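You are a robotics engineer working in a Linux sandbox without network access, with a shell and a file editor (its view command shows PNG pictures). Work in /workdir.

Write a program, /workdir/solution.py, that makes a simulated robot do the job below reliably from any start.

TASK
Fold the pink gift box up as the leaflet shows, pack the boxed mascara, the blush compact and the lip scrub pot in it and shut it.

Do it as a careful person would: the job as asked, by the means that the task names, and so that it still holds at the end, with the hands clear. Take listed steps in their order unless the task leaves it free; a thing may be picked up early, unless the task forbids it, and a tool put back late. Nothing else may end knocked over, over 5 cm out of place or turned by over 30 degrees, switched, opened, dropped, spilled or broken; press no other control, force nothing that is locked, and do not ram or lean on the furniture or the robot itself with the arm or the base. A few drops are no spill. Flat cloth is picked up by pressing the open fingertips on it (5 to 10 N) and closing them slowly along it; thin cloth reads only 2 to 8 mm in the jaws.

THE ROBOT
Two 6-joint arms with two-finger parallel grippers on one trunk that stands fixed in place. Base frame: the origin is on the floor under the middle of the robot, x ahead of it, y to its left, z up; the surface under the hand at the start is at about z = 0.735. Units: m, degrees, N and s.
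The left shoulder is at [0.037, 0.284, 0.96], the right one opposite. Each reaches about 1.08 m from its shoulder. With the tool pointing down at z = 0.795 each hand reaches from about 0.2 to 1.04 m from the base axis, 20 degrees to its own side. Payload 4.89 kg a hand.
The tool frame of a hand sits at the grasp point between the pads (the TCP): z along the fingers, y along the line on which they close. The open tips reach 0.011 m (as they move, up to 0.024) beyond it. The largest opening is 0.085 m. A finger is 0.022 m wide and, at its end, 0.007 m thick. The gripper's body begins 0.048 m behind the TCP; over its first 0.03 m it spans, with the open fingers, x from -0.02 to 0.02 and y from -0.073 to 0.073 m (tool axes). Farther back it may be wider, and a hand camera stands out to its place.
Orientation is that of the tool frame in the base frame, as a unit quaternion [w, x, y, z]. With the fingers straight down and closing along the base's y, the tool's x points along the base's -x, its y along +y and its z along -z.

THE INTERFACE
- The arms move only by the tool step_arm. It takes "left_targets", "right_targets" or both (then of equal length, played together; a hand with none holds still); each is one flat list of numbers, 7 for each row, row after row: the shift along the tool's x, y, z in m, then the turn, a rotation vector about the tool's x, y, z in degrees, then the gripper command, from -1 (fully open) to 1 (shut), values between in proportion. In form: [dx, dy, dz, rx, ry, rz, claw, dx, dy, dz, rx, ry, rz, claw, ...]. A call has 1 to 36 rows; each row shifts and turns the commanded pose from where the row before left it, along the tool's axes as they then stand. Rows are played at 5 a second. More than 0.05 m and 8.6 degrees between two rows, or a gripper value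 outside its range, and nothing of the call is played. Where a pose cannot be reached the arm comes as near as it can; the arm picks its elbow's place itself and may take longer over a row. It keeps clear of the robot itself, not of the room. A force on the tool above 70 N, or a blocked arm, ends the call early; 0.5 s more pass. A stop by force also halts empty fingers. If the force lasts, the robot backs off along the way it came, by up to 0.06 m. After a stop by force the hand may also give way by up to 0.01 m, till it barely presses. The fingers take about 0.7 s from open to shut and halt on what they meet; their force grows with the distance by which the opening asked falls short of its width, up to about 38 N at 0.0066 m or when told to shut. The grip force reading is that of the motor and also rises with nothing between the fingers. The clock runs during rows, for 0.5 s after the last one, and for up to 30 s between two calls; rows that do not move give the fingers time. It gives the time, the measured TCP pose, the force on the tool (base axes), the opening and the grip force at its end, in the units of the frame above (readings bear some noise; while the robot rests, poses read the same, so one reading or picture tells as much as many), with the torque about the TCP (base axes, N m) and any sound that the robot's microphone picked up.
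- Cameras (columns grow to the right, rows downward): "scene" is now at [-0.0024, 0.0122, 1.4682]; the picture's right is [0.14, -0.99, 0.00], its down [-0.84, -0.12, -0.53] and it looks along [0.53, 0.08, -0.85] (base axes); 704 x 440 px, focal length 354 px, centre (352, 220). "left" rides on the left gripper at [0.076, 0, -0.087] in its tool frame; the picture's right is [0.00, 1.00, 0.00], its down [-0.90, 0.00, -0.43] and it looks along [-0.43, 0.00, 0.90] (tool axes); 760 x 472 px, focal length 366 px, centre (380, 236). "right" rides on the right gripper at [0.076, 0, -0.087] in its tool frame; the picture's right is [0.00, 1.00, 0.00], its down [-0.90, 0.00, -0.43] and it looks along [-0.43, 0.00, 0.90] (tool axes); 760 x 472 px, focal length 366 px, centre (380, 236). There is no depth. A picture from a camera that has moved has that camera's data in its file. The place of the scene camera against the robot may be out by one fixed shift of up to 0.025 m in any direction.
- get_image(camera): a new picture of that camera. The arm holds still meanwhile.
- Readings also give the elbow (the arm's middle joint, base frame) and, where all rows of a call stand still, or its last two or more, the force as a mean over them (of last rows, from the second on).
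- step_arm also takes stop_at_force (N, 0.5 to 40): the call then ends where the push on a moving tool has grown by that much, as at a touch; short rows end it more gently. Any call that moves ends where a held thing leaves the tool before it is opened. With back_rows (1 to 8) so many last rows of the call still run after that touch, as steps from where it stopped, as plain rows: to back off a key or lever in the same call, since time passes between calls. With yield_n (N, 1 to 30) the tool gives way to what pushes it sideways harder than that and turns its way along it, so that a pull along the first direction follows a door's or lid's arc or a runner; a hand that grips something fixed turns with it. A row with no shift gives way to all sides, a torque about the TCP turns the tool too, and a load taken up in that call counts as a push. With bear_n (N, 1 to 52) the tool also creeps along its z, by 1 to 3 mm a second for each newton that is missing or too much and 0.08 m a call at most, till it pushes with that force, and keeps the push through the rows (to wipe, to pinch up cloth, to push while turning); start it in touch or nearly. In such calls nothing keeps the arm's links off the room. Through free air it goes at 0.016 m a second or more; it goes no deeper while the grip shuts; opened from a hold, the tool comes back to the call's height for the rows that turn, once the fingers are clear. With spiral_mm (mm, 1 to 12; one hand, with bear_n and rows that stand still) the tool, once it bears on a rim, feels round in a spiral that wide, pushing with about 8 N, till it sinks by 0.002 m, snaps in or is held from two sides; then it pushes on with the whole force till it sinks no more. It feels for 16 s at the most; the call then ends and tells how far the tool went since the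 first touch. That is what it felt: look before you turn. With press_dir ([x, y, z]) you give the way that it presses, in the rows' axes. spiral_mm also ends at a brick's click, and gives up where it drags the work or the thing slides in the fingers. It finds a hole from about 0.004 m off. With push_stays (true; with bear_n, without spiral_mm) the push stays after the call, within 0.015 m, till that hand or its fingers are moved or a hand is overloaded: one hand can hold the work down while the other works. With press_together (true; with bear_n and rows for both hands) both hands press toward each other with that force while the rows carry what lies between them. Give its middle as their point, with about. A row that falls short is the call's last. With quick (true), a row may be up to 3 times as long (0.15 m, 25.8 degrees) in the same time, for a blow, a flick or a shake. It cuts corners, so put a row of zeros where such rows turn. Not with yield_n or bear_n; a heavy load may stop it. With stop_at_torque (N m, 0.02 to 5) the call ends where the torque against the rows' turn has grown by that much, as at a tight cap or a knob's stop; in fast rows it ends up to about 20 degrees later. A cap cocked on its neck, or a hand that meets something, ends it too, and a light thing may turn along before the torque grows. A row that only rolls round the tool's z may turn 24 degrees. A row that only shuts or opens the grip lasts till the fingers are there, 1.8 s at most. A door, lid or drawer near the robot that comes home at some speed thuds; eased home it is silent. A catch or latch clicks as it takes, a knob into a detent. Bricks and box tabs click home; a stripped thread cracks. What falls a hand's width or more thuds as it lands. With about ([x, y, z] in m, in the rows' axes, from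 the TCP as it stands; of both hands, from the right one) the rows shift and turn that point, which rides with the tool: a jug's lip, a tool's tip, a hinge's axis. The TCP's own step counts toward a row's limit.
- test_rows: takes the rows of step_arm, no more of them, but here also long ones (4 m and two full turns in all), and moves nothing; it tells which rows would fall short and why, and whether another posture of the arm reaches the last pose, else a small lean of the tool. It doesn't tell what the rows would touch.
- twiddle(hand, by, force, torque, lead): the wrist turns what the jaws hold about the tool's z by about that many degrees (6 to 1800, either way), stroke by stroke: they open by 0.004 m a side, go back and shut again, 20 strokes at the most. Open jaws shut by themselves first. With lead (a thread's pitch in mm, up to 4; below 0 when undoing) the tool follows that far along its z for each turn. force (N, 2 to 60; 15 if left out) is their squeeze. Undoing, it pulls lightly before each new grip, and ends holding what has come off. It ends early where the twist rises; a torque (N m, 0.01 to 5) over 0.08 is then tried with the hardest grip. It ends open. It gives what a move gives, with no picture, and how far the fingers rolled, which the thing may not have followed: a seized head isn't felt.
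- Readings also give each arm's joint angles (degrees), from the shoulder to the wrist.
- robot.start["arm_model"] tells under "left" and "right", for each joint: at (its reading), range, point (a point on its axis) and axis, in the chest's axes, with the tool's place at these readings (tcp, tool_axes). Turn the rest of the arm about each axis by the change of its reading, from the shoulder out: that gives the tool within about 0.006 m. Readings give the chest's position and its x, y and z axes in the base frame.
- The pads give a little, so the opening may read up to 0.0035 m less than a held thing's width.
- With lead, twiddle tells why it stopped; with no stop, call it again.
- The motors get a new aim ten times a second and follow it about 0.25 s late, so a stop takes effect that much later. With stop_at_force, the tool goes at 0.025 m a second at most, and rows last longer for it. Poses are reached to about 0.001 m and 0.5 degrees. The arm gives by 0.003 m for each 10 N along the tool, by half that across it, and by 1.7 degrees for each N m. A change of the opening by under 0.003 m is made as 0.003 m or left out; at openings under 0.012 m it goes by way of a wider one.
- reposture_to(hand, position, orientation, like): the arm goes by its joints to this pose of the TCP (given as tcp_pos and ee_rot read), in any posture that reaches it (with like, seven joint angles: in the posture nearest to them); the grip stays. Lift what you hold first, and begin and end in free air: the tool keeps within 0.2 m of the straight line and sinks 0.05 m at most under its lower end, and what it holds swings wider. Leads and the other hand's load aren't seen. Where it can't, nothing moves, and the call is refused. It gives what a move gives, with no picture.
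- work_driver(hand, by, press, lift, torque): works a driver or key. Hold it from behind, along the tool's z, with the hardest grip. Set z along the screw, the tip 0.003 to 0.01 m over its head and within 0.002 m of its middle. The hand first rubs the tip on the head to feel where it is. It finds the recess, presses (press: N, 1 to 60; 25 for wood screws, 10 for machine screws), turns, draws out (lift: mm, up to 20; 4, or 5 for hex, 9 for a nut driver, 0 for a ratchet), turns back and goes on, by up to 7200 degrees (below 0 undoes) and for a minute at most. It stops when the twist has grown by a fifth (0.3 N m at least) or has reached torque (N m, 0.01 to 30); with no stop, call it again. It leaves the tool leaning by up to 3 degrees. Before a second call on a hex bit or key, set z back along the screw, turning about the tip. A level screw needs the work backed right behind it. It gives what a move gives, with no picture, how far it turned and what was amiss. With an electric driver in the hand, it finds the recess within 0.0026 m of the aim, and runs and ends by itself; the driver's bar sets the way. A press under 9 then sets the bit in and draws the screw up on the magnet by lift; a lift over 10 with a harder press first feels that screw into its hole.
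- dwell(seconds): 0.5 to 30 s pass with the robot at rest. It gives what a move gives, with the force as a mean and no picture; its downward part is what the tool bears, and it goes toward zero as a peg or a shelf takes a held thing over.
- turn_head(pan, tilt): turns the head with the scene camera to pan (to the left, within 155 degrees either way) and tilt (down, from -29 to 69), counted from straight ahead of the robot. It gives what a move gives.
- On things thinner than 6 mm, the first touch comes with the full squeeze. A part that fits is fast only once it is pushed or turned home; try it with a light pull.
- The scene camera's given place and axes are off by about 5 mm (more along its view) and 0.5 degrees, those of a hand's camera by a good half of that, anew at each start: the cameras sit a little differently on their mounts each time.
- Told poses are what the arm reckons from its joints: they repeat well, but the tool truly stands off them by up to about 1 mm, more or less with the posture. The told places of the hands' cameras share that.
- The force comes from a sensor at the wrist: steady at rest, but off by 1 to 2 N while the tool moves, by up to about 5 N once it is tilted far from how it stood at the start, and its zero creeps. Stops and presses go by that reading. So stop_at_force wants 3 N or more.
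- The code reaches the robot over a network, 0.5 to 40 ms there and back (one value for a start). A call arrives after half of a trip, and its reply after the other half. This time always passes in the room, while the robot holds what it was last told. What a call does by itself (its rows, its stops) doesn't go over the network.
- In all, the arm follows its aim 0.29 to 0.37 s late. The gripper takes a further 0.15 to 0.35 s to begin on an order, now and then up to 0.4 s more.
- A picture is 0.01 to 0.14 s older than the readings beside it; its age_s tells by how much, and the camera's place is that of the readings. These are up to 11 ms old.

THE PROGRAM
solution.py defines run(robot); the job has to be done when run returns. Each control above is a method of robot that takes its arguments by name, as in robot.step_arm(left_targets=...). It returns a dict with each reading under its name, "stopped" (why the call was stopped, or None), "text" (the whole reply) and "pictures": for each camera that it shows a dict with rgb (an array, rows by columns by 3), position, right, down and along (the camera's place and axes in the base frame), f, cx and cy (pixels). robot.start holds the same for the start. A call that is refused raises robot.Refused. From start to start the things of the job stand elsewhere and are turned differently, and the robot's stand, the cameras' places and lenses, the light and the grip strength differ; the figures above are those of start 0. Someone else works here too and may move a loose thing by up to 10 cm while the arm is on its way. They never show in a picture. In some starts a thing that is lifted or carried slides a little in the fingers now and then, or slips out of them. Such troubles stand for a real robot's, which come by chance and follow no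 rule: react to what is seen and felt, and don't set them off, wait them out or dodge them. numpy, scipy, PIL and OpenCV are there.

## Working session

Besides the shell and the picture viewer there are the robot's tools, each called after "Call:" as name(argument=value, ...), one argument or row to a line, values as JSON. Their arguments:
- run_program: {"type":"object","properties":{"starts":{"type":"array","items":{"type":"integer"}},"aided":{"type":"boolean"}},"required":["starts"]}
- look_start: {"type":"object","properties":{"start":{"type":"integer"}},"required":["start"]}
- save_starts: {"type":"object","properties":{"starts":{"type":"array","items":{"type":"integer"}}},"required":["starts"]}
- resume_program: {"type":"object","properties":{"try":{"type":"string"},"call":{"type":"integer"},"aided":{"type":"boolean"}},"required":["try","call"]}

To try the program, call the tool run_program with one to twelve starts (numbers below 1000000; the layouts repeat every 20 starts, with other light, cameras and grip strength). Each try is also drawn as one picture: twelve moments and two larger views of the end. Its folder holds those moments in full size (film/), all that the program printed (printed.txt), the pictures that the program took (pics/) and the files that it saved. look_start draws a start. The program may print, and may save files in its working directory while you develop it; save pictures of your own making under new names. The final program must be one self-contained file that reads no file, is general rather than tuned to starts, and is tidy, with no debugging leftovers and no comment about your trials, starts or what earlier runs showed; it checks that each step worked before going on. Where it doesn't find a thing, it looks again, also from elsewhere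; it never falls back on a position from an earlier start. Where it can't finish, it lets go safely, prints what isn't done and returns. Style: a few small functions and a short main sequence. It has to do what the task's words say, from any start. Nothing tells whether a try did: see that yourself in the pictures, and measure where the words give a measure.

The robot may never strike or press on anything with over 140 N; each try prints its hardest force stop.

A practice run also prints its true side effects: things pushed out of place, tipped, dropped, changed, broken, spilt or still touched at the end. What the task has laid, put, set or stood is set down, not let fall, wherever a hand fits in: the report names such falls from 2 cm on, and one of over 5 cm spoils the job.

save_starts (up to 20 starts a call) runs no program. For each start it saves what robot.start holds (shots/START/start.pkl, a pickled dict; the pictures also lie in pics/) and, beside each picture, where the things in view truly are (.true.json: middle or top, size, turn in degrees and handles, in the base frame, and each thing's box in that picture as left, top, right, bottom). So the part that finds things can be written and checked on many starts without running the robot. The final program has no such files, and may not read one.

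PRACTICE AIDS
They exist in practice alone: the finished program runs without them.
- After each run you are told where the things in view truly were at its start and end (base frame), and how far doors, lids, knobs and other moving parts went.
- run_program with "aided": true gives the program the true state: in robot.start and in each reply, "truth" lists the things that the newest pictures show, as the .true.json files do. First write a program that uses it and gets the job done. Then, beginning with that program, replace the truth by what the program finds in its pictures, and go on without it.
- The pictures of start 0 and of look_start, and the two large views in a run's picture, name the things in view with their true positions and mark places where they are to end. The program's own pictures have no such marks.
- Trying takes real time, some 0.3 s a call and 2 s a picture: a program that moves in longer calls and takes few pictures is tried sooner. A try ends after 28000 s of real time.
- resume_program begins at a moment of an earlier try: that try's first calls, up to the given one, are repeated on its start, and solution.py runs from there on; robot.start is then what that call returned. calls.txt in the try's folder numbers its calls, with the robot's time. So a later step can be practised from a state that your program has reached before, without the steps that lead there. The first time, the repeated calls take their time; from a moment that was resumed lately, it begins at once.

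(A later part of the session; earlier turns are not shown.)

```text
truly, at the end (base frame, m): pink gift box middle [0.423, 0.124, 0.736], turned -2.0 degrees; pink gift box inside top [0.423, 0.126, 0.738], turned -2.0 degrees; pink gift box lid middle [0.423, 0.131, 0.785], turned to 92.6 degrees (shut 90.0, open 0.0); pink gift box back wall middle [0.426, 0.192, 0.761], turned to 87.5 degrees (shut 90.0, open 0.0); pink gift box wall top middle [0.421, 0.061, 0.785], turned to 92.9 degrees (shut 90.0, open 0.0); pink gift box right lid wing middle [0.5, 0.126, 0.767], turned to 98.7 degrees (shut 90.0, open 0.0); pink gift box right back ear middle [0.482, 0.186, 0.761], turned to 89.6 degrees (shut 90.0, open 0.0); pink gift box right side middle [0.507, 0.121, 0.761], turned to 90.7 degrees (shut 90.0, open 0.0); pink gift box left back ear middle [0.369, 0.19, 0.761], turned to 89.5 degrees (shut 90.0, open 0.0); pink gift box left lid wing middle [0.347, 0.131, 0.767], turned to 98.6 degrees (shut 90.0, open 0.0); pink gift box lid flap middle [0.421, 0.069, 0.765], turned to 87.0 degrees (shut 90.0, open 0.0); pink gift box inner wall middle [0.421, 0.065, 0.761], turned to 86.3 degrees (shut 90.0, open 0.0); pink gift box front wall middle [0.421, 0.058, 0.761], turned to 89.4 degrees (shut 90.0, open 0.0); pink gift box left side middle [0.339, 0.127, 0.761], turned to 90.0 degrees (shut 90.0, open 0.0); pink gift box right front ear middle [0.475, 0.059, 0.761], turned to 89.6 degrees (shut 90.0, open 0.0); pink gift box left front ear middle [0.366, 0.063, 0.761], turned to 89.6 degrees (shut 90.0, open 0.0)
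truly, parts that move: pink gift box right side turns from 90 (shut) to 0 (open) degrees: -0 at the start, -0 to 160.5 on the way, 90.7 at the end; pink gift box right back ear turns from 90 (shut) to 0 (open) degrees: 0 at the start, -77.3 to 155.7 on the way, 89.6 at the end; pink gift box right front ear turns from 90 (shut) to 0 (open) degrees: -0 at the start, -77.4 to 152.4 on the way, 89.6 at the end; pink gift box back wall turns from 90 (shut) to 0 (open) degrees: -0 at the start, -0 to 90.5 on the way, 87.5 at the end; pink gift box right lid wing turns from 90 (shut) to 0 (open) degrees: 0 at the start, 0 to 166 on the way, 98.7 at the end; pink gift box front wall turns from 90 (shut) to 0 (open) degrees: -0 at the start, -0 to 90.6 on the way, 89.4 at the end; pink gift box lid turns from 90 (shut) to 0 (open) degrees: -0 at the start, -1.4 to 94 on the way, 92.6 at the end; pink gift box wall top turns from 90 (shut) to 0 (open) degrees: -0 at the start, -0 to 98.2 on the way, 92.9 at the end

start 12: the program ran to its end; ended at 1102 s after 609 calls; force stops 0; side effects: none; picture: runs/066_start12/film.png
truly, at the start (base frame, m): pink gift box middle [0.443, 0.194, 0.736], turned 20.0 degrees; boxed mascara middle [0.308, -0.165, 0.749], turned 67.0 degrees; pink gift box inside top [0.442, 0.196, 0.738], turned 20.0 degrees; blush compact middle [0.369, -0.211, 0.748], turned 50.0 degrees; lip scrub pot middle [0.447, -0.223, 0.749], turned 71.0 degrees; pink gift box right back ear middle [0.514, 0.317, 0.736], turned to 0.0 degrees (shut 90.0, open 0.0); pink gift box right side middle [0.545, 0.231, 0.736], turned to -0.0 degrees (shut 90.0, open 0.0); gift box leaflet middle [0.722, 0.109, 0.868], turned -82.0 degrees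; pink gift box right lid wing middle [0.473, 0.397, 0.736], turned to 0.0 degrees (shut 90.0, open 0.0); pink gift box right front ear middle [0.577, 0.144, 0.736], turned to -0.0 degrees (shut 90.0, open 0.0); pink gift box back wall middle [0.412, 0.28, 0.736], turned to -0.0 degrees (shut 90.0, open 0.0); spares tray middle [0.377, -0.202, 0.743], turned 62.0 degrees; pink gift box lid middle [0.383, 0.361, 0.736], turned to -0.0 degrees (shut 90.0, open 0.0); pink gift box front wall middle [0.474, 0.109, 0.736], turned to -0.0 degrees (shut 90.0, open 0.0); pink gift box wall top middle [0.484, 0.082, 0.736], turned to -0.0 degrees (shut 90.0, open 0.0); pink gift box inner wall middle [0.493, 0.057, 0.736], turned to -0.0 degrees (shut 90.0, open 0.0)
truly, at the end (base frame, m): pink gift box middle [0.436, 0.202, 0.736], turned 0.0 degrees; pink gift box inside top [0.436, 0.204, 0.738], turned 0.0 degrees; pink gift box lid middle [0.436, 0.209, 0.786], turned to 92.5 degrees (shut 90.0, open 0.0); pink gift box back wall middle [0.436, 0.27, 0.761], turned to 87.4 degrees (shut 90.0, open 0.0); pink gift box wall top middle [0.436, 0.139, 0.785], turned to 92.5 degrees (shut 90.0, open 0.0); pink gift box right lid wing middle [0.513, 0.207, 0.767], turned to 98.6 degrees (shut 90.0, open 0.0); pink gift box right back ear middle [0.492, 0.266, 0.76], turned to 89.5 degrees (shut 90.0, open 0.0); pink gift box right side middle [0.52, 0.203, 0.761], turned to 91.5 degrees (shut 90.0, open 0.0); pink gift box left back ear middle [0.38, 0.266, 0.761], turned to 89.4 degrees (shut 90.0, open 0.0); pink gift box lid flap middle [0.436, 0.147, 0.766], turned to 87.1 degrees (shut 90.0, open 0.0); pink gift box left lid wing middle [0.359, 0.206, 0.767], turned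 to 97.0 degrees (shut 90.0, open 0.0); pink gift box inner wall middle [0.436, 0.143, 0.761], turned to 86.7 degrees (shut 90.0, open 0.0); pink gift box front wall middle [0.436, 0.135, 0.761], turned to 89.4 degrees (shut 90.0, open 0.0); pink gift box left side middle [0.352, 0.202, 0.761], turned to 90.0 degrees (shut 90.0, open 0.0); pink gift box right front ear middle [0.491, 0.139, 0.76], turned to 89.6 degrees (shut 90.0, open 0.0); pink gift box left front ear middle [0.382, 0.139, 0.761], turned to 89.6 degrees (shut 90.0, open 0.0)
truly, parts that move: pink gift box right back ear turns from 90 (shut) to 0 (open) degrees: 0 at the start, -77 to 152.7 on the way, 89.5 at the end; pink gift box right side turns from 90 (shut) to 0 (open) degrees: -0 at the start, -0 to 160.4 on the way, 91.5 at the end; pink gift box right lid wing turns from 90 (shut) to 0 (open) degrees: 0 at the start, 0 to 165.8 on the way, 98.6 at the end; pink gift box right front ear turns from 90 (shut) to 0 (open) degrees: -0 at the start, -77 to 151.4 on the way, 89.6 at the end; pink gift box back wall turns from 90 (shut) to 0 (open) degrees: -0 at the start, -0 to 90.5 on the way, 87.4 at the end; pink gift box lid turns from 90 (shut) to 0 (open) degrees: -0 at the start, -0.9 to 92.6 on the way, 92.5 at the end; pink gift box front wall turns from 90 (shut) to 0 (open) degrees: -0 at the start, -0 to 90.6 on the way, 89.4 at the end; pink gift box wall top turns from 90 (shut) to 0 (open) degrees: -0 at the start, -0 to 97.6 on the way, 92.5 at the end

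start 13: the program ran to its end; ended at 1079 s after 596 calls; force stops 0; side effects: none; picture: runs/066_start13/film.png
truly, at the start (base frame, m): pink gift box middle [0.483, 0.084, 0.736], turned -1.0 degrees; boxed mascara middle [0.41, -0.311, 0.749], turned -160.0 degrees; pink gift box inside top [0.483, 0.085, 0.738], turned -1.0 degrees; blush compact middle [0.402, -0.235, 0.748], turned -177.0 degrees; lip scrub pot middle [0.358, -0.17, 0.749], turned -156.0 degrees; pink gift box right back ear middle [0.593, 0.172, 0.736], turned to 0.0 degrees (shut 90.0, open 0.0); pink gift box right side middle [0.591, 0.081, 0.736], turned to -0.0 degrees (shut 90.0, open 0.0); pink gift box back wall middle [0.485, 0.175, 0.736], turned to -0.0 degrees (shut 90.0, open 0.0); gift box leaflet middle [0.754, 0.061, 0.868], turned -85.0 degrees; pink gift box right lid wing middle [0.585, 0.262, 0.736], turned to 0.0 degrees (shut 90.0, open 0.0); pink gift box lid middle [0.487, 0.261, 0.736], turned to -0.0 degrees (shut 90.0, open 0.0); pink gift box right front ear middle [0.589, -0.011, 0.736], turned to -0.0 degrees (shut 90.0, open 0.0); pink gift box front wall middle [0.481, -0.008, 0.736], turned to -0.0 degrees (shut 90.0, open 0.0); pink gift box left back ear middle [0.376, 0.177, 0.736], turned to 0.0 degrees (shut 90.0, open 0.0); pink gift box left side middle [0.374, 0.086, 0.736], turned to -0.0 degrees (shut 90.0, open 0.0); pink gift box wall top middle [0.48, -0.036, 0.736], turned to -0.0 degrees (shut 90.0, open 0.0)
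truly, at the end (base frame, m): pink gift box middle [0.484, 0.122, 0.736], turned -2.0 degrees; pink gift box inside top [0.484, 0.124, 0.738], turned -2.0 degrees; pink gift box lid middle [0.484, 0.129, 0.785], turned to 92.8 degrees (shut 90.0, open 0.0); pink gift box back wall middle [0.486, 0.19, 0.761], turned to 87.5 degrees (shut 90.0, open 0.0); pink gift box wall top middle [0.482, 0.059, 0.785], turned to 92.3 degrees (shut 90.0, open 0.0); pink gift box right lid wing middle [0.56, 0.124, 0.767], turned to 100.0 degrees (shut 90.0, open 0.0); pink gift box right back ear middle [0.542, 0.184, 0.76], turned to 89.5 degrees (shut 90.0, open 0.0); pink gift box right side middle [0.567, 0.12, 0.761], turned to 91.5 degrees (shut 90.0, open 0.0); pink gift box left back ear middle [0.43, 0.188, 0.761], turned to 89.4 degrees (shut 90.0, open 0.0); pink gift box lid flap middle [0.482, 0.067, 0.765], turned to 86.9 degrees (shut 90.0, open 0.0); pink gift box left lid wing middle [0.408, 0.129, 0.767], turned to 101.2 degrees (shut 90.0, open 0.0); pink gift box inner wall middle [0.482, 0.063, 0.761], turned to 86.9 degrees (shut 90.0, open 0.0); pink gift box front wall middle [0.482, 0.056, 0.761], turned to 89.4 degrees (shut 90.0, open 0.0); pink gift box right front ear middle [0.536, 0.057, 0.76], turned to 89.6 degrees (shut 90.0, open 0.0); pink gift box left side middle [0.4, 0.125, 0.761], turned to 90.0 degrees (shut 90.0, open 0.0); pink gift box left front ear middle [0.427, 0.061, 0.761], turned to 89.6 degrees (shut 90.0, open 0.0)
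truly, parts that move: pink gift box right back ear turns from 90 (shut) to 0 (open) degrees: 0 at the start, -77.3 to 154.2 on the way, 89.5 at the end; pink gift box right side turns from 90 (shut) to 0 (open) degrees: -0 at the start, -0 to 160.5 on the way, 91.5 at the end; pink gift box back wall turns from 90 (shut) to 0 (open) degrees: -0 at the start, -0 to 90.5 on the way, 87.5 at the end; pink gift box right lid wing turns from 90 (shut) to 0 (open) degrees: 0 at the start, 0 to 168.2 on the way, 100 at the end; pink gift box lid turns from 90 (shut) to 0 (open) degrees: -0 at the start, -1.5 to 92.8 on the way, 92.8 at the end; pink gift box right front ear turns from 90 (shut) to 0 (open) degrees: -0 at the start, -77.3 to 154.6 on the way, 89.6 at the end; pink gift box front wall turns from 90 (shut) to 0 (open) degrees: -0 at the start, -0 to 90.6 on the way, 89.4 at the end; pink gift box left back ear turns from 90 (shut) to 0 (open) degrees: 0 at the start, -77 to 152.7 on the way, 89.4 at the end

start 14: the program ran to its end; ended at 1048 s after 579 calls; force stops 0; side effects: none; picture: runs/066_start14/film.png
truly, at the start (base frame, m): pink gift box middle [0.458, 0.189, 0.736], turned -13.0 degrees; boxed mascara middle [0.463, -0.273, 0.749], turned -160.0 degrees; pink gift box inside top [0.459, 0.191, 0.738], turned -13.0 degrees; blush compact middle [0.455, -0.196, 0.748], turned -177.0 degrees; lip scrub pot middle [0.411, -0.131, 0.749], turned -156.0 degrees; spares tray middle [0.443, -0.197, 0.743], turned -165.0 degrees; pink gift box back wall middle [0.479, 0.278, 0.736], turned to -0.0 degrees (shut 90.0, open 0.0); pink gift box right back ear middle [0.584, 0.253, 0.736], turned to 0.0 degrees (shut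 90.0, open 0.0); pink gift box right side middle [0.564, 0.165, 0.736], turned to -0.0 degrees (shut 90.0, open 0.0); pink gift box lid middle [0.498, 0.362, 0.736], turned to -0.0 degrees (shut 90.0, open 0.0); pink gift box right lid wing middle [0.594, 0.343, 0.736], turned to 0.0 degrees (shut 90.0, open 0.0); pink gift box left back ear middle [0.373, 0.302, 0.736], turned to 0.0 degrees (shut 90.0, open 0.0); pink gift box front wall middle [0.438, 0.1, 0.736], turned to -0.0 degrees (shut 90.0, open 0.0); pink gift box left side middle [0.352, 0.214, 0.736], turned to -0.0 degrees (shut 90.0, open 0.0); pink gift box right front ear middle [0.543, 0.075, 0.736], turned to -0.0 degrees (shut 90.0, open 0.0); pink gift box left lid wing middle [0.404, 0.387, 0.736], turned to 0.0 degrees (shut 90.0, open 0.0)
truly, at the end (base frame, m): pink gift box middle [0.465, 0.197, 0.736], turned -1.0 degrees; pink gift box inside top [0.465, 0.199, 0.738], turned -1.0 degrees; pink gift box lid middle [0.465, 0.204, 0.785], turned to 93.0 degrees (shut 90.0, open 0.0); pink gift box back wall middle [0.466, 0.265, 0.761], turned to 87.5 degrees (shut 90.0, open 0.0); pink gift box wall top middle [0.464, 0.133, 0.785], turned to 93.8 degrees (shut 90.0, open 0.0); pink gift box right back ear middle [0.522, 0.26, 0.76], turned to 89.5 degrees (shut 90.0, open 0.0); pink gift box right lid wing middle [0.542, 0.2, 0.767], turned to 97.9 degrees (shut 90.0, open 0.0); pink gift box right side middle [0.548, 0.196, 0.761], turned to 91.5 degrees (shut 90.0, open 0.0); pink gift box left back ear middle [0.409, 0.261, 0.761], turned to 89.4 degrees (shut 90.0, open 0.0); pink gift box left lid wing middle [0.388, 0.202, 0.767], turned to 98.3 degrees (shut 90.0, open 0.0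); pink gift box lid flap middle [0.464, 0.142, 0.764], turned to 86.6 degrees (shut 90.0, open 0.0); pink gift box inner wall middle [0.464, 0.137, 0.761], turned to 85.3 degrees (shut 90.0, open 0.0); pink gift box front wall middle [0.464, 0.13, 0.761], turned to 89.4 degrees (shut 90.0, open 0.0); pink gift box left side middle [0.381, 0.198, 0.761], turned to 90.2 degrees (shut 90.0, open 0.0); pink gift box right front ear middle [0.518, 0.133, 0.76], turned to 89.6 degrees (shut 90.0, open 0.0); pink gift box left front ear middle [0.41, 0.134, 0.761], turned to 89.6 degrees (shut 90.0, open 0.0)
truly, parts that move: pink gift box back wall turns from 90 (shut) to 0 (open) degrees: -0 at the start, -0 to 90.5 on the way, 87.5 at the end; pink gift box right back ear turns from 90 (shut) to 0 (open) degrees: 0 at the start, -76.9 to 152 on the way, 89.5 at the end; pink gift box right side turns from 90 (shut) to 0 (open) degrees: -0 at the start, -0 to 160.4 on the way, 91.5 at the end; pink gift box lid turns from 90 (shut) to 0 (open) degrees: -0 at the start, -1.4 to 93 on the way, 93 at the end; pink gift box right lid wing turns from 90 (shut) to 0 (open) degrees: 0 at the start, 0 to 164.6 on the way, 97.9 at the end; pink gift box left back ear turns from 90 (shut) to 0 (open) degrees: 0 at the start, -76.7 to 154.3 on the way, 89.4 at the end; pink gift box front wall turns from 90 (shut) to 0 (open) degrees: -0 at the start, -0 to 90.6 on the way, 89.4 at the end; pink gift box left side turns from 90 (shut) to 0 (open) degrees: -0 at the start, -0 to 160.3 on the way, 90.2 at the end

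start 15: the program ran to its end; ended at 1083 s after 588 calls; force stops 0; side effects: none; picture: runs/066_start15/film.png
truly, at the start (base frame, m): pink gift box middle [0.507, 0.179, 0.736], turned 33.0 degrees; boxed mascara middle [0.532, -0.254, 0.749], turned -175.0 degrees; pink gift box inside top [0.506, 0.18, 0.738], turned 33.0 degrees; blush compact middle [0.543, -0.178, 0.748], turned 168.0 degrees; lip scrub pot middle [0.517, -0.104, 0.749], turned -171.0 degrees; spares tray middle [0.531, -0.176, 0.743], turned -180.0 degrees; pink gift box front wall middle [0.557, 0.102, 0.736], turned to -0.0 degrees (shut 90.0, open 0.0); pink gift box right side middle [0.598, 0.238, 0.736], turned to -0.0 degrees (shut 90.0, open 0.0); pink gift box back wall middle [0.457, 0.255, 0.736], turned to -0.0 degrees (shut 90.0, open 0.0); pink gift box wall top middle [0.572, 0.079, 0.736], turned to -0.0 degrees (shut 90.0, open 0.0); pink gift box right front ear middle [0.648, 0.161, 0.736], turned to -0.0 degrees (shut 90.0, open 0.0); pink gift box left side middle [0.416, 0.119, 0.736], turned to -0.0 degrees (shut 90.0, open 0.0); pink gift box right back ear middle [0.548, 0.314, 0.736], turned to 0.0 degrees (shut 90.0, open 0.0); pink gift box inner wall middle [0.587, 0.056, 0.736], turned to 0.0 degrees (shut 90.0, open 0.0); pink gift box left front ear middle [0.467, 0.042, 0.736], turned to -0.0 degrees (shut 90.0, open 0.0); pink gift box left back ear middle [0.366, 0.195, 0.736], turned to 0.0 degrees (shut 90.0, open 0.0)
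truly, at the end (base frame, m): pink gift box middle [0.52, 0.181, 0.736], turned 1.0 degrees; pink gift box inside top [0.52, 0.182, 0.738], turned 1.0 degrees; pink gift box lid middle [0.52, 0.188, 0.785], turned to 92.6 degrees (shut 90.0, open 0.0); pink gift box back wall middle [0.519, 0.248, 0.761], turned to 87.5 degrees (shut 90.0, open 0.0); pink gift box wall top middle [0.521, 0.117, 0.786], turned to 89.4 degrees (shut 90.0, open 0.0); pink gift box right lid wing middle [0.596, 0.186, 0.767], turned to 98.5 degrees (shut 90.0, open 0.0); pink gift box right back ear middle [0.575, 0.245, 0.76], turned to 89.5 degrees (shut 90.0, open 0.0); pink gift box right side middle [0.603, 0.182, 0.761], turned to 91.5 degrees (shut 90.0, open 0.0); pink gift box left back ear middle [0.462, 0.243, 0.761], turned to 89.4 degrees (shut 90.0, open 0.0); pink gift box left lid wing middle [0.442, 0.184, 0.767], turned to 97.5 degrees (shut 90.0, open 0.0); pink gift box lid flap middle [0.52, 0.125, 0.765], turned to 87.1 degrees (shut 90.0, open 0.0); pink gift box inner wall middle [0.52, 0.121, 0.761], turned to 89.7 degrees (shut 90.0, open 0.0); pink gift box left side middle [0.436, 0.18, 0.761], turned to 90.0 degrees (shut 90.0, open 0.0); pink gift box front wall middle [0.521, 0.114, 0.761], turned to 89.4 degrees (shut 90.0, open 0.0); pink gift box right front ear middle [0.575, 0.118, 0.76], turned to 89.6 degrees (shut 90.0, open 0.0); pink gift box left front ear middle [0.466, 0.117, 0.761], turned to 89.6 degrees (shut 90.0, open 0.0)
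truly, parts that move: pink gift box front wall turns from 90 (shut) to 0 (open) degrees: -0 at the start, -0 to 90.6 on the way, 89.4 at the end; pink gift box right side turns from 90 (shut) to 0 (open) degrees: -0 at the start, -0 to 160.3 on the way, 91.5 at the end; pink gift box back wall turns from 90 (shut) to 0 (open) degrees: -0 at the start, -0 to 90.5 on the way, 87.5 at the end; pink gift box wall top turns from 90 (shut) to 0 (open) degrees: -0 at the start, -0 to 97.7 on the way, 89.4 at the end; pink gift box right front ear turns from 90 (shut) to 0 (open) degrees: -0 at the start, -76.9 to 151.4 on the way, 89.6 at the end; pink gift box left side turns from 90 (shut) to 0 (open) degrees: -0 at the start, -0 to 160.3 on the way, 90 at the end; pink gift box right back ear turns from 90 (shut) to 0 (open) degrees: 0 at the start, -76.9 to 153.6 on the way, 89.5 at the end; pink gift box inner wall turns from 90 (shut) to 0 (open) degrees: 0 at the start, 0 to 109.8 on the way, 89.7 at the end
packing the lip scrub pot: the lip scrub pot is not between the fingers

start 18: the program ran to its end; ended at 1154 s after 657 calls; force stops 0; side effects: none; picture: runs/066_start18/film.png
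truly, at the start (base frame, m): pink gift box middle [0.496, 0.207, 0.736], turned 5.0 degrees; boxed mascara middle [0.405, -0.169, 0.749], turned 135.0 degrees; pink gift box inside top [0.495, 0.209, 0.738], turned 5.0 degrees; blush compact middle [0.471, -0.129, 0.748], turned 118.0 degrees; lip scrub pot middle [0.511, -0.061, 0.749], turned 139.0 degrees; gift box leaflet middle [0.803, 0.21, 0.868], turned -101.0 degrees; pink gift box right back ear middle [0.596, 0.306, 0.736], turned to 0.0 degrees (shut 90.0, open 0.0); pink gift box right side middle [0.604, 0.216, 0.736], turned to -0.0 degrees (shut 90.0, open 0.0); pink gift box right lid wing middle [0.578, 0.395, 0.736], turned to 0.0 degrees (shut 90.0, open 0.0); pink gift box right front ear middle [0.611, 0.124, 0.736], turned to -0.0 degrees (shut 90.0, open 0.0); pink gift box back wall middle [0.488, 0.298, 0.736], turned to -0.0 degrees (shut 90.0, open 0.0); spares tray middle [0.465, -0.118, 0.743], turned 130.0 degrees; pink gift box lid middle [0.481, 0.384, 0.736], turned to -0.0 degrees (shut 90.0, open 0.0); pink gift box front wall middle [0.503, 0.116, 0.736], turned to -0.0 degrees (shut 90.0, open 0.0); pink gift box wall top middle [0.505, 0.088, 0.736], turned to -0.0 degrees (shut 90.0, open 0.0); pink gift box inner wall middle [0.508, 0.061, 0.736], turned to 0.0 degrees (shut 90.0, open 0.0)
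truly, at the end (base frame, m): pink gift box middle [0.474, 0.224, 0.736], turned 1.0 degrees; pink gift box inside top [0.474, 0.225, 0.738], turned 1.0 degrees; pink gift box lid middle [0.473, 0.231, 0.785], turned to 92.7 degrees (shut 90.0, open 0.0); pink gift box back wall middle [0.473, 0.291, 0.761], turned to 87.5 degrees (shut 90.0, open 0.0); pink gift box wall top middle [0.474, 0.16, 0.786], turned to 90.1 degrees (shut 90.0, open 0.0); pink gift box right lid wing middle [0.549, 0.228, 0.767], turned to 101.3 degrees (shut 90.0, open 0.0); pink gift box right back ear middle [0.529, 0.287, 0.76], turned to 89.8 degrees (shut 90.0, open 0.0); pink gift box left back ear middle [0.416, 0.286, 0.761], turned to 89.8 degrees (shut 90.0, open 0.0); pink gift box right side middle [0.557, 0.224, 0.761], turned to 91.5 degrees (shut 90.0, open 0.0); pink gift box left lid wing middle [0.397, 0.227, 0.767], turned to 98.7 degrees (shut 90.0, open 0.0); pink gift box lid flap middle [0.474, 0.168, 0.765], turned to 87.0 degrees (shut 90.0, open 0.0); pink gift box inner wall middle [0.474, 0.164, 0.761], turned to 89.1 degrees (shut 90.0, open 0.0); pink gift box left side middle [0.39, 0.223, 0.761], turned to 90.0 degrees (shut 90.0, open 0.0); pink gift box front wall middle [0.474, 0.157, 0.761], turned to 89.4 degrees (shut 90.0, open 0.0); pink gift box right front ear middle [0.528, 0.161, 0.76], turned to 89.6 degrees (shut 90.0, open 0.0); pink gift box left front ear middle [0.419, 0.16, 0.761], turned to 89.6 degrees (shut 90.0, open 0.0)
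truly, parts that move: pink gift box right back ear turns from 90 (shut) to 0 (open) degrees: 0 at the start, -76.4 to 154.3 on the way, 89.8 at the end; pink gift box right side turns from 90 (shut) to 0 (open) degrees: -0 at the start, -0 to 160.2 on the way, 91.5 at the end; pink gift box right lid wing turns from 90 (shut) to 0 (open) degrees: 0 at the start, 0 to 170.3 on the way, 101.3 at the end; pink gift box right front ear turns from 90 (shut) to 0 (open) degrees: -0 at the start, -76.5 to 150.1 on the way, 89.6 at the end; pink gift box back wall turns from 90 (shut) to 0 (open) degrees: -0 at the start, -0 to 90.5 on the way, 87.5 at the end; pink gift box lid turns from 90 (shut) to 0 (open) degrees: -0 at the start, -0.9 to 94.5 on the way, 92.7 at the end; pink gift box front wall turns from 90 (shut) to 0 (open) degrees: -0 at the start, -0 to 90.5 on the way, 89.4 at the end; pink gift box wall top turns from 90 (shut) to 0 (open) degrees: -0 at the start, -0 to 97.8 on the way, 90.1 at the end

start 16: the program ran to its end; ended at 1183 s after 710 calls; force stops 0; side effects: none; picture: runs/066_start16/film.png
truly, at the start (base frame, m): pink gift box middle [0.422, 0.222, 0.736], turned -18.0 degrees; boxed mascara middle [0.433, -0.187, 0.749], turned 154.0 degrees; pink gift box inside top [0.423, 0.224, 0.738], turned -18.0 degrees; blush compact middle [0.482, -0.128, 0.748], turned 137.0 degrees; lip scrub pot middle [0.498, -0.051, 0.749], turned 158.0 degrees; spares tray middle [0.473, -0.12, 0.743], turned 149.0 degrees; gift box leaflet middle [0.695, 0.286, 0.868], turned -104.0 degrees; pink gift box back wall middle [0.451, 0.309, 0.736], turned to -0.0 degrees (shut 90.0, open 0.0); pink gift box right back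 ear middle [0.554, 0.275, 0.736], turned to 0.0 degrees (shut 90.0, open 0.0); pink gift box right side middle [0.526, 0.189, 0.736], turned to -0.0 degrees (shut 90.0, open 0.0); pink gift box lid middle [0.477, 0.391, 0.736], turned to -0.0 degrees (shut 90.0, open 0.0); pink gift box right lid wing middle [0.571, 0.364, 0.736], turned to 0.0 degrees (shut 90.0, open 0.0); pink gift box left back ear middle [0.347, 0.342, 0.736], turned to 0.0 degrees (shut 90.0, open 0.0); pink gift box front wall middle [0.394, 0.135, 0.736], turned to -0.0 degrees (shut 90.0, open 0.0); pink gift box left side middle [0.319, 0.256, 0.736], turned to -0.0 degrees (shut 90.0, open 0.0); pink gift box right front ear middle [0.497, 0.101, 0.736], turned to -0.0 degrees (shut 90.0, open 0.0)
truly, at the end (base frame, m): pink gift box middle [0.456, 0.223, 0.736], turned 1.0 degrees; pink gift box inside top [0.456, 0.225, 0.738], turned 1.0 degrees; pink gift box lid middle [0.456, 0.23, 0.785], turned to 92.7 degrees (shut 90.0, open 0.0); pink gift box back wall middle [0.455, 0.291, 0.761], turned to 87.5 degrees (shut 90.0, open 0.0); pink gift box wall top middle [0.456, 0.16, 0.786], turned to 89.6 degrees (shut 90.0, open 0.0); pink gift box right lid wing middle [0.532, 0.228, 0.767], turned to 99.4 degrees (shut 90.0, open 0.0); pink gift box right back ear middle [0.511, 0.287, 0.76], turned to 89.5 degrees (shut 90.0, open 0.0); pink gift box left back ear middle [0.399, 0.286, 0.761], turned to 89.5 degrees (shut 90.0, open 0.0); pink gift box right side middle [0.539, 0.224, 0.761], turned to 91.5 degrees (shut 90.0, open 0.0); pink gift box left lid wing middle [0.379, 0.226, 0.767], turned to 98.3 degrees (shut 90.0, open 0.0); pink gift box lid flap middle [0.456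, 0.168, 0.765], turned to 86.9 degrees (shut 90.0, open 0.0); pink gift box inner wall middle [0.456, 0.163, 0.761], turned to 89.5 degrees (shut 90.0, open 0.0); pink gift box left side middle [0.372, 0.222, 0.761], turned to 90.0 degrees (shut 90.0, open 0.0); pink gift box front wall middle [0.456, 0.156, 0.761], turned to 89.4 degrees (shut 90.0, open 0.0); pink gift box right front ear middle [0.51, 0.16, 0.76], turned to 89.6 degrees (shut 90.0, open 0.0); pink gift box left front ear middle [0.402, 0.159, 0.761], turned to 89.6 degrees (shut 90.0, open 0.0)
truly, parts that move: pink gift box back wall turns from 90 (shut) to 0 (open) degrees: -0 at the start, -0 to 90.5 on the way, 87.5 at the end; pink gift box right back ear turns from 90 (shut) to 0 (open) degrees: 0 at the start, -77 to 152 on the way, 89.5 at the end; pink gift box right side turns from 90 (shut) to 0 (open) degrees: -0 at the start, -0 to 160.4 on the way, 91.5 at the end; pink gift box lid turns from 90 (shut) to 0 (open) degrees: -0 at the start, -0.7 to 92.7 on the way, 92.7 at the end; pink gift box right lid wing turns from 90 (shut) to 0 (open) degrees: 0 at the start, 0 to 167.1 on the way, 99.4 at the end; pink gift box left back ear turns from 90 (shut) to 0 (open) degrees: 0 at the start, -76.6 to 155.8 on the way, 89.5 at the end; pink gift box front wall turns from 90 (shut) to 0 (open) degrees: -0 at the start, -0 to 90.6 on the way, 89.4 at the end; pink gift box left side turns from 90 (shut) to 0 (open) degrees: -0 at the start, -0 to 160.3 on the way, 90 at the end
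```

```bash
cd /workdir; grep -v "^      #" runs/066_start9/log.txt | cut -c1-220; tail -30 runs/066_start9/log.txt | grep "^      #" | cut -c1-200
```

```text
== 0 finding the box #0 0s real 0s
 tray [ 0.42  -0.206 75.   ] leaflet [0.729 0.094 0.   ] edge 0.196 [  0.461   0.258 150.375] err(0.5,2.1,-0.2) [ 0.001  0.002 -0.006 -0.05   0.027  0.3  ] [-0.003 -0.003  0.003  0.062  0.088 -0.023]
== 1 turning the blank #46 69s real 89s
 #48 slide [  0.461   0.258 150.375] -> [  0.44    0.32  150.375] tests 2 [[-0.11, -0.1], [0.1, 0.17]]
 #64 107s look l  (0.442,0.322,151.7) a=0.95/338 err(-0.1,1.1,-0.0)
 #66 slide [  0.442   0.322 151.689] -> [  0.442   0.322 125.689] tests 4 [[0.11, -0.1], [-0.1, 0.17]]
 #82 140s look l  (0.444,0.323,125.1) a=0.99/288 err(-0.1,0.6,0.0)
 #84 slide [  0.444   0.323 125.068] -> [  0.46    0.4   125.068] tests 6 [[0.11, -0.1], [-0.1, 0.17]]
 #100 173s look l  (0.463,0.406,125.4) a=0.98/287 err(-0.4,0.5,0.1)
 #102 slide [  0.463   0.406 125.416] -> [ 0.463  0.406 99.416] tests 8 [[0.11, -0.1], [-0.1, 0.17]]
 #118 206s look l  (0.466,0.407,99.3) a=0.97/287 err(-0.3,0.5,0.1)
 #120 slide [ 0.466  0.407 99.29 ] -> [ 0.46  0.42 99.29] tests 10 [[0.11, -0.1], [-0.1, 0.17]]
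 #136 236s look l  (0.460,0.422,99.3) a=0.97/286 err(-0.3,0.5,-0.1)
 #138 slide [ 0.46   0.422 99.274] -> [ 0.46   0.422 73.274] tests 12 [[0.11, -0.1], [-0.1, 0.17]]
   #145 ! stopped in row 21 (right hand): the arm was blocked (hand on the other arm); the commanded pose is now the measured one
   #145 > the right wrist leant on something, up to 64 N
   #145 > hardest press of base, trunk or arm so far: 66 N
 1313, in slide
    log(f' #{job.robot.n} slide', job.box.pose.round(3), '->', goal.pose.round(3), 'tests', job.robot.tests, [g.tip[:2].round(2).tolist() for g in grips.values()]); _slide(job, goal, grips)
                                                                                                                                                                     ~~~~~~^^^^^^^^^^^^^^^^^^
  File "solution.py", line 710, in slide
    move_together(ROOM, paths, bear_n=10)
    ~~~~~~~~~~~~~^^^^^^^^^^^^^^^^^^^^^^^^
  File "solution.py", line 586, in move_together
    return any([hand.take(reply) for hand in paths])
                ~~~~~~~~~^^^^^^^
  File "solution.py", line 520, in take
    raise (Slipped if "left the tool" in why else Trouble)(why)
<run_path>.Trouble: stopped in row 21 (right hand): the arm was blocked (hand on the other arm); the commanded pose is now the measured one
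 left hand would fall short: row 1 (row 1: the arm would meet the other arm; short by 0.012 m and 6.0 degrees; another posture of the arm reaches the last pose)
right hand would fall short: row 1 (row 1: the arm would meet the other arm; short by 0.03 m and 7.0 degrees; another posture of the arm reaches the last pose)
== end #145 254s real 296s err(-1.9,5.3,-6.6)
      #132 r move [-97.5 169.  159.5] F[ 0.6 -0.3 -0.5] w0.0 g19.0 
      #133 r move [-310.9   81.   240.1] F[ 1.   0.3 -0.3] w0.0 g19.2 
      #134 l move [ -0.2  30.6 239.8] F[ 0.6 -0.4 -0.4] w0.0 g20.7 
      #135 l wait [  0.   30.5 239.8] F[ 0.  -0.5 -0.3] w0.0 g20.7 
      #139 l move [112.2 -95.4 109.5] F[-1.   1.1  0.4] w0.0 g21.2 
      #140 r move [-100.4  168.7  109.9] F[-0.3  0.  -0.8] w0.0 g18.6 
      #141 l move [112.6 -95.   11.8] F[-1.7  1.3  0.1] w0.0 g20.6 
      #142 l press [112.4 -95.4   7.2] F[-3.   2.9  9.1] w0.0 g15.6 
      #143 r move [-100.8  169.    11.6] F[ 0.6  0.4 -0.9] w0.0 g19.5 
      #144 r press [-101.   168.6    7.1] F[-1.   2.  10.1] w0.0 g15.8 
```

```bash
cd /workdir; for s in 2 4 6 17 11 12 13 14 15 18 16; do echo "--- $s"; grep -E "low agree|item| ! |== end|reach" runs/066_start$s/log.txt | cut -c1-190; done
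```

```text
--- 2
   #266 ! stopped in row 3 (right hand): the held thing left the tool; the commanded pose is now the measured one
   #268 ! stopped in row 3 (right hand): the held thing left the tool; the commanded pose is now the measured one
  #486 item boxed mascara None [0.381, -0.121, 0.749]
  #486 item lip scrub pot [ 0.532 -0.148  0.   ] [0.529, -0.151, 0.749]
  #505 item blush compact None [0.451, -0.155, 0.748]
  #505 item lip scrub pot None [0.529, -0.151, 0.749]
  #511 item boxed mascara None [0.511, 0.221, 0.748]
  #527 item lip scrub pot None [0.529, -0.151, 0.749]
  #533 item boxed mascara None [0.511, 0.221, 0.748]
  #533 item blush compact None [0.487, 0.168, 0.748]
== end #574 1049s real 1455s err(2.6,-0.4,0.3) BW=85/88 FL=88/87 LBE=92/89 LW=95/99 LID=91/93 RBE=93/89 RW=95/98
--- 4
   #324 ! stopped in row 3 (right hand): the held thing left the tool; the commanded pose is now the measured one
  #596 item blush compact None [0.42, -0.153, 0.748]
  #596 item lip scrub pot None [0.407, -0.231, 0.749]
  #602 item boxed mascara None [0.492, 0.239, 0.748]
  #618 item lip scrub pot None [0.407, -0.231, 0.749]
  #624 item boxed mascara None [0.492, 0.239, 0.748]
  #624 item blush compact None [0.467, 0.189, 0.748]
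  #640 item blush compact [0.466 0.184 0.   ] [0.467, 0.189, 0.748]
== end #665 1138s real 1596s err(-1.9,-2.9,-0.1) BW=85/88 FL=88/87 LBE=95/90 LW=95/99 LID=90/93 RBE=94/90 RW=95/97
--- 6
  #487 item blush compact None [0.305, -0.277, 0.748]
  #487 item lip scrub pot None [0.345, -0.345, 0.749]
  #493 item boxed mascara [ 0.45  -0.586 15.   ] [0.399, 0.142, 0.748]
  #509 item lip scrub pot None [0.345, -0.345, 0.749]
  #515 item boxed mascara None [0.399, 0.142, 0.748]
  #515 item blush compact None [0.375, 0.089, 0.748]
== end #556 1016s real 1334s err(-1.3,-0.3,0.1) BW=84/88 FL=88/87 LBE=88/90 LW=95/98 LID=92/93 RBE=90/90 RW=95/98
--- 17
  #584 item blush compact None [0.392, -0.126, 0.748]
  #584 item lip scrub pot None [0.314, -0.136, 0.749]
  #590 item boxed mascara None [0.427, 0.221, 0.748]
  #590 item lip scrub pot [ 0.318 -0.134  0.   ] [0.314, -0.136, 0.749]
  #607 item lip scrub pot [0.392 0.22  0.   ] [0.314, -0.136, 0.749]
  #613 item lip scrub pot None [0.314, -0.136, 0.749]
  #616 item boxed mascara None [0.427, 0.221, 0.748]
  #616 item blush compact [0.406 0.174 0.   ] [0.406, 0.169, 0.748]
  #632 item boxed mascara None [0.427, 0.221, 0.748]
  #632 item blush compact None [0.406, 0.169, 0.748]
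  #649 item blush compact [0.404 0.164 0.   ] [0.406, 0.169, 0.748]
== end #674 1183s real 1568s err(-0.3,-1.8,-0.0) BW=85/88 FL=88/87 LBE=94/90 LW=95/98 LID=90/93 RBE=90/89 RW=95/99
--- 11
  #543 item blush compact None [0.43, -0.224, 0.748]
  #543 item lip scrub pot None [0.357, -0.196, 0.749]
  #549 item boxed mascara None [0.421, 0.162, 0.748]
  #565 item blush compact [0.396 0.108 0.   ] [0.397, 0.112, 0.748]
  #565 item lip scrub pot None [0.357, -0.196, 0.749]
  #571 item boxed mascara None [0.421, 0.162, 0.748]
  #571 item blush compact None [0.397, 0.112, 0.748]
  #587 item blush compact [0.396 0.108 0.   ] [0.397, 0.112, 0.748]
== end #612 1094s real 1488s err(0.3,-2.4,-0.0) BW=85/88 FL=88/87 LBE=89/90 LW=95/99 LID=91/93 RBE=92/90 RW=95/99
--- 12
   #278 ! stopped in row 3 (right hand): the held thing left the tool; the commanded pose is now the measured one
  #540 item blush compact None [0.369, -0.211, 0.748]
  #540 item lip scrub pot None [0.447, -0.223, 0.749]
  #546 item boxed mascara None [0.435, 0.239, 0.748]
  #562 item lip scrub pot None [0.447, -0.223, 0.749]
  #568 item boxed mascara None [0.435, 0.239, 0.748]
  #568 item blush compact None [0.41, 0.188, 0.748]
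== end #609 1102s real 1459s err(-0.5,-0.5,0.2) BW=85/87 FL=88/87 LBE=91/89 LW=95/97 LID=91/92 RBE=90/90 RW=95/99
--- 13
  #511 item lip scrub pot [ 0.358 -0.166  0.   ] [0.358, -0.17, 0.749]
  #527 item blush compact None [0.402, -0.235, 0.748]
  #527 item lip scrub pot None [0.358, -0.17, 0.749]
  #533 item boxed mascara None [0.484, 0.157, 0.748]
  #533 item lip scrub pot [ 0.358 -0.166  0.   ] [0.358, -0.17, 0.749]
  #549 item lip scrub pot None [0.358, -0.17, 0.749]
  #555 item boxed mascara [0.488 0.16  0.   ] [0.484, 0.157, 0.748]
  #555 item blush compact [0.458 0.116 0.   ] [0.457, 0.108, 0.748]
  #555 item lip scrub pot [ 0.36  -0.166  0.   ] [0.358, -0.17, 0.749]
== end #596 1078s real 1433s err(1.8,0.7,0.0) BW=85/88 FL=88/87 LBE=89/89 LW=95/101 LID=91/93 RBE=94/90 RW=95/100
--- 14
  #510 item blush compact None [0.455, -0.196, 0.748]
  #510 item lip scrub pot None [0.411, -0.131, 0.749]
  #516 item boxed mascara None [0.465, 0.232, 0.748]
  #532 item lip scrub pot None [0.411, -0.131, 0.749]
  #538 item boxed mascara None [0.465, 0.232, 0.748]
  #538 item blush compact None [0.437, 0.183, 0.748]
== end #579 1048s real 1392s err(-0.1,-0.8,0.2) BW=85/88 FL=88/87 LBE=89/89 LW=95/98 LID=91/93 RBE=90/90 RW=95/98
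--- 15
   #276 ! stopped in row 4 (right hand): the held thing left the tool; the commanded pose is now the measured one
  #503 item blush compact None [0.543, -0.178, 0.748]
  #503 item lip scrub pot None [0.517, -0.104, 0.749]
  #509 item boxed mascara None [0.519, 0.218, 0.748]
  #525 item blush compact [0.494 0.162 0.   ] [0.493, 0.166, 0.748]
  #531 item boxed mascara None [0.519, 0.218, 0.748]
  #531 item blush compact None [0.493, 0.166, 0.748]
  #547 item boxed mascara None [0.519, 0.218, 0.748]
  #547 item blush compact None [0.493, 0.166, 0.748]
  #563 item blush compact [0.492 0.16  0.   ] [0.493, 0.165, 0.748]
== end #588 1083s real 1470s err(0.2,-2.6,0.0) BW=85/88 FL=88/87 LBE=86/89 LW=95/98 LID=91/93 RBE=94/90 RW=95/98
--- 18
   #316 ! stopped in row 3 (right hand): the held thing left the tool; the commanded pose is now the measured one
  #572 item blush compact [ 0.47  -0.134  0.   ] [0.471, -0.129, 0.748]
  #588 item blush compact None [0.471, -0.129, 0.748]
  #588 item lip scrub pot None [0.511, -0.061, 0.749]
  #594 item boxed mascara None [0.471, 0.26, 0.748]
  #594 item blush compact [ 0.47  -0.134  0.   ] [0.471, -0.129, 0.748]
  #610 item blush compact [0.446 0.204 0.   ] [0.447, 0.21, 0.748]
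  #610 item lip scrub pot [ 0.51  -0.068  0.   ] [0.511, -0.061, 0.749]
  #616 item boxed mascara None [0.471, 0.26, 0.748]
  #616 item blush compact None [0.447, 0.21, 0.748]
  #632 item blush compact [0.446 0.204 0.   ] [0.447, 0.21, 0.748]
== end #657 1154s real 1611s err(-2.4,-4.1,-0.2) BW=84/88 FL=88/87 LBE=92/90 LW=95/99 LID=92/93 RBE=91/90 RW=95/101
--- 16
  #641 item blush compact None [0.482, -0.128, 0.748]
  #641 item lip scrub pot None [0.498, -0.051, 0.749]
  #647 item boxed mascara None [0.454, 0.26, 0.748]
  #663 item lip scrub pot [ 0.498 -0.056  0.   ] [0.498, -0.051, 0.749]
  #669 item boxed mascara None [0.454, 0.26, 0.748]
  #669 item blush compact None [0.43, 0.209, 0.748]
== end #710 1182s real 1545s err(-1.0,-2.5,-0.2) BW=84/88 FL=88/87 LBE=94/90 LW=95/98 LID=91/93 RBE=90/90 RW=95/99
```

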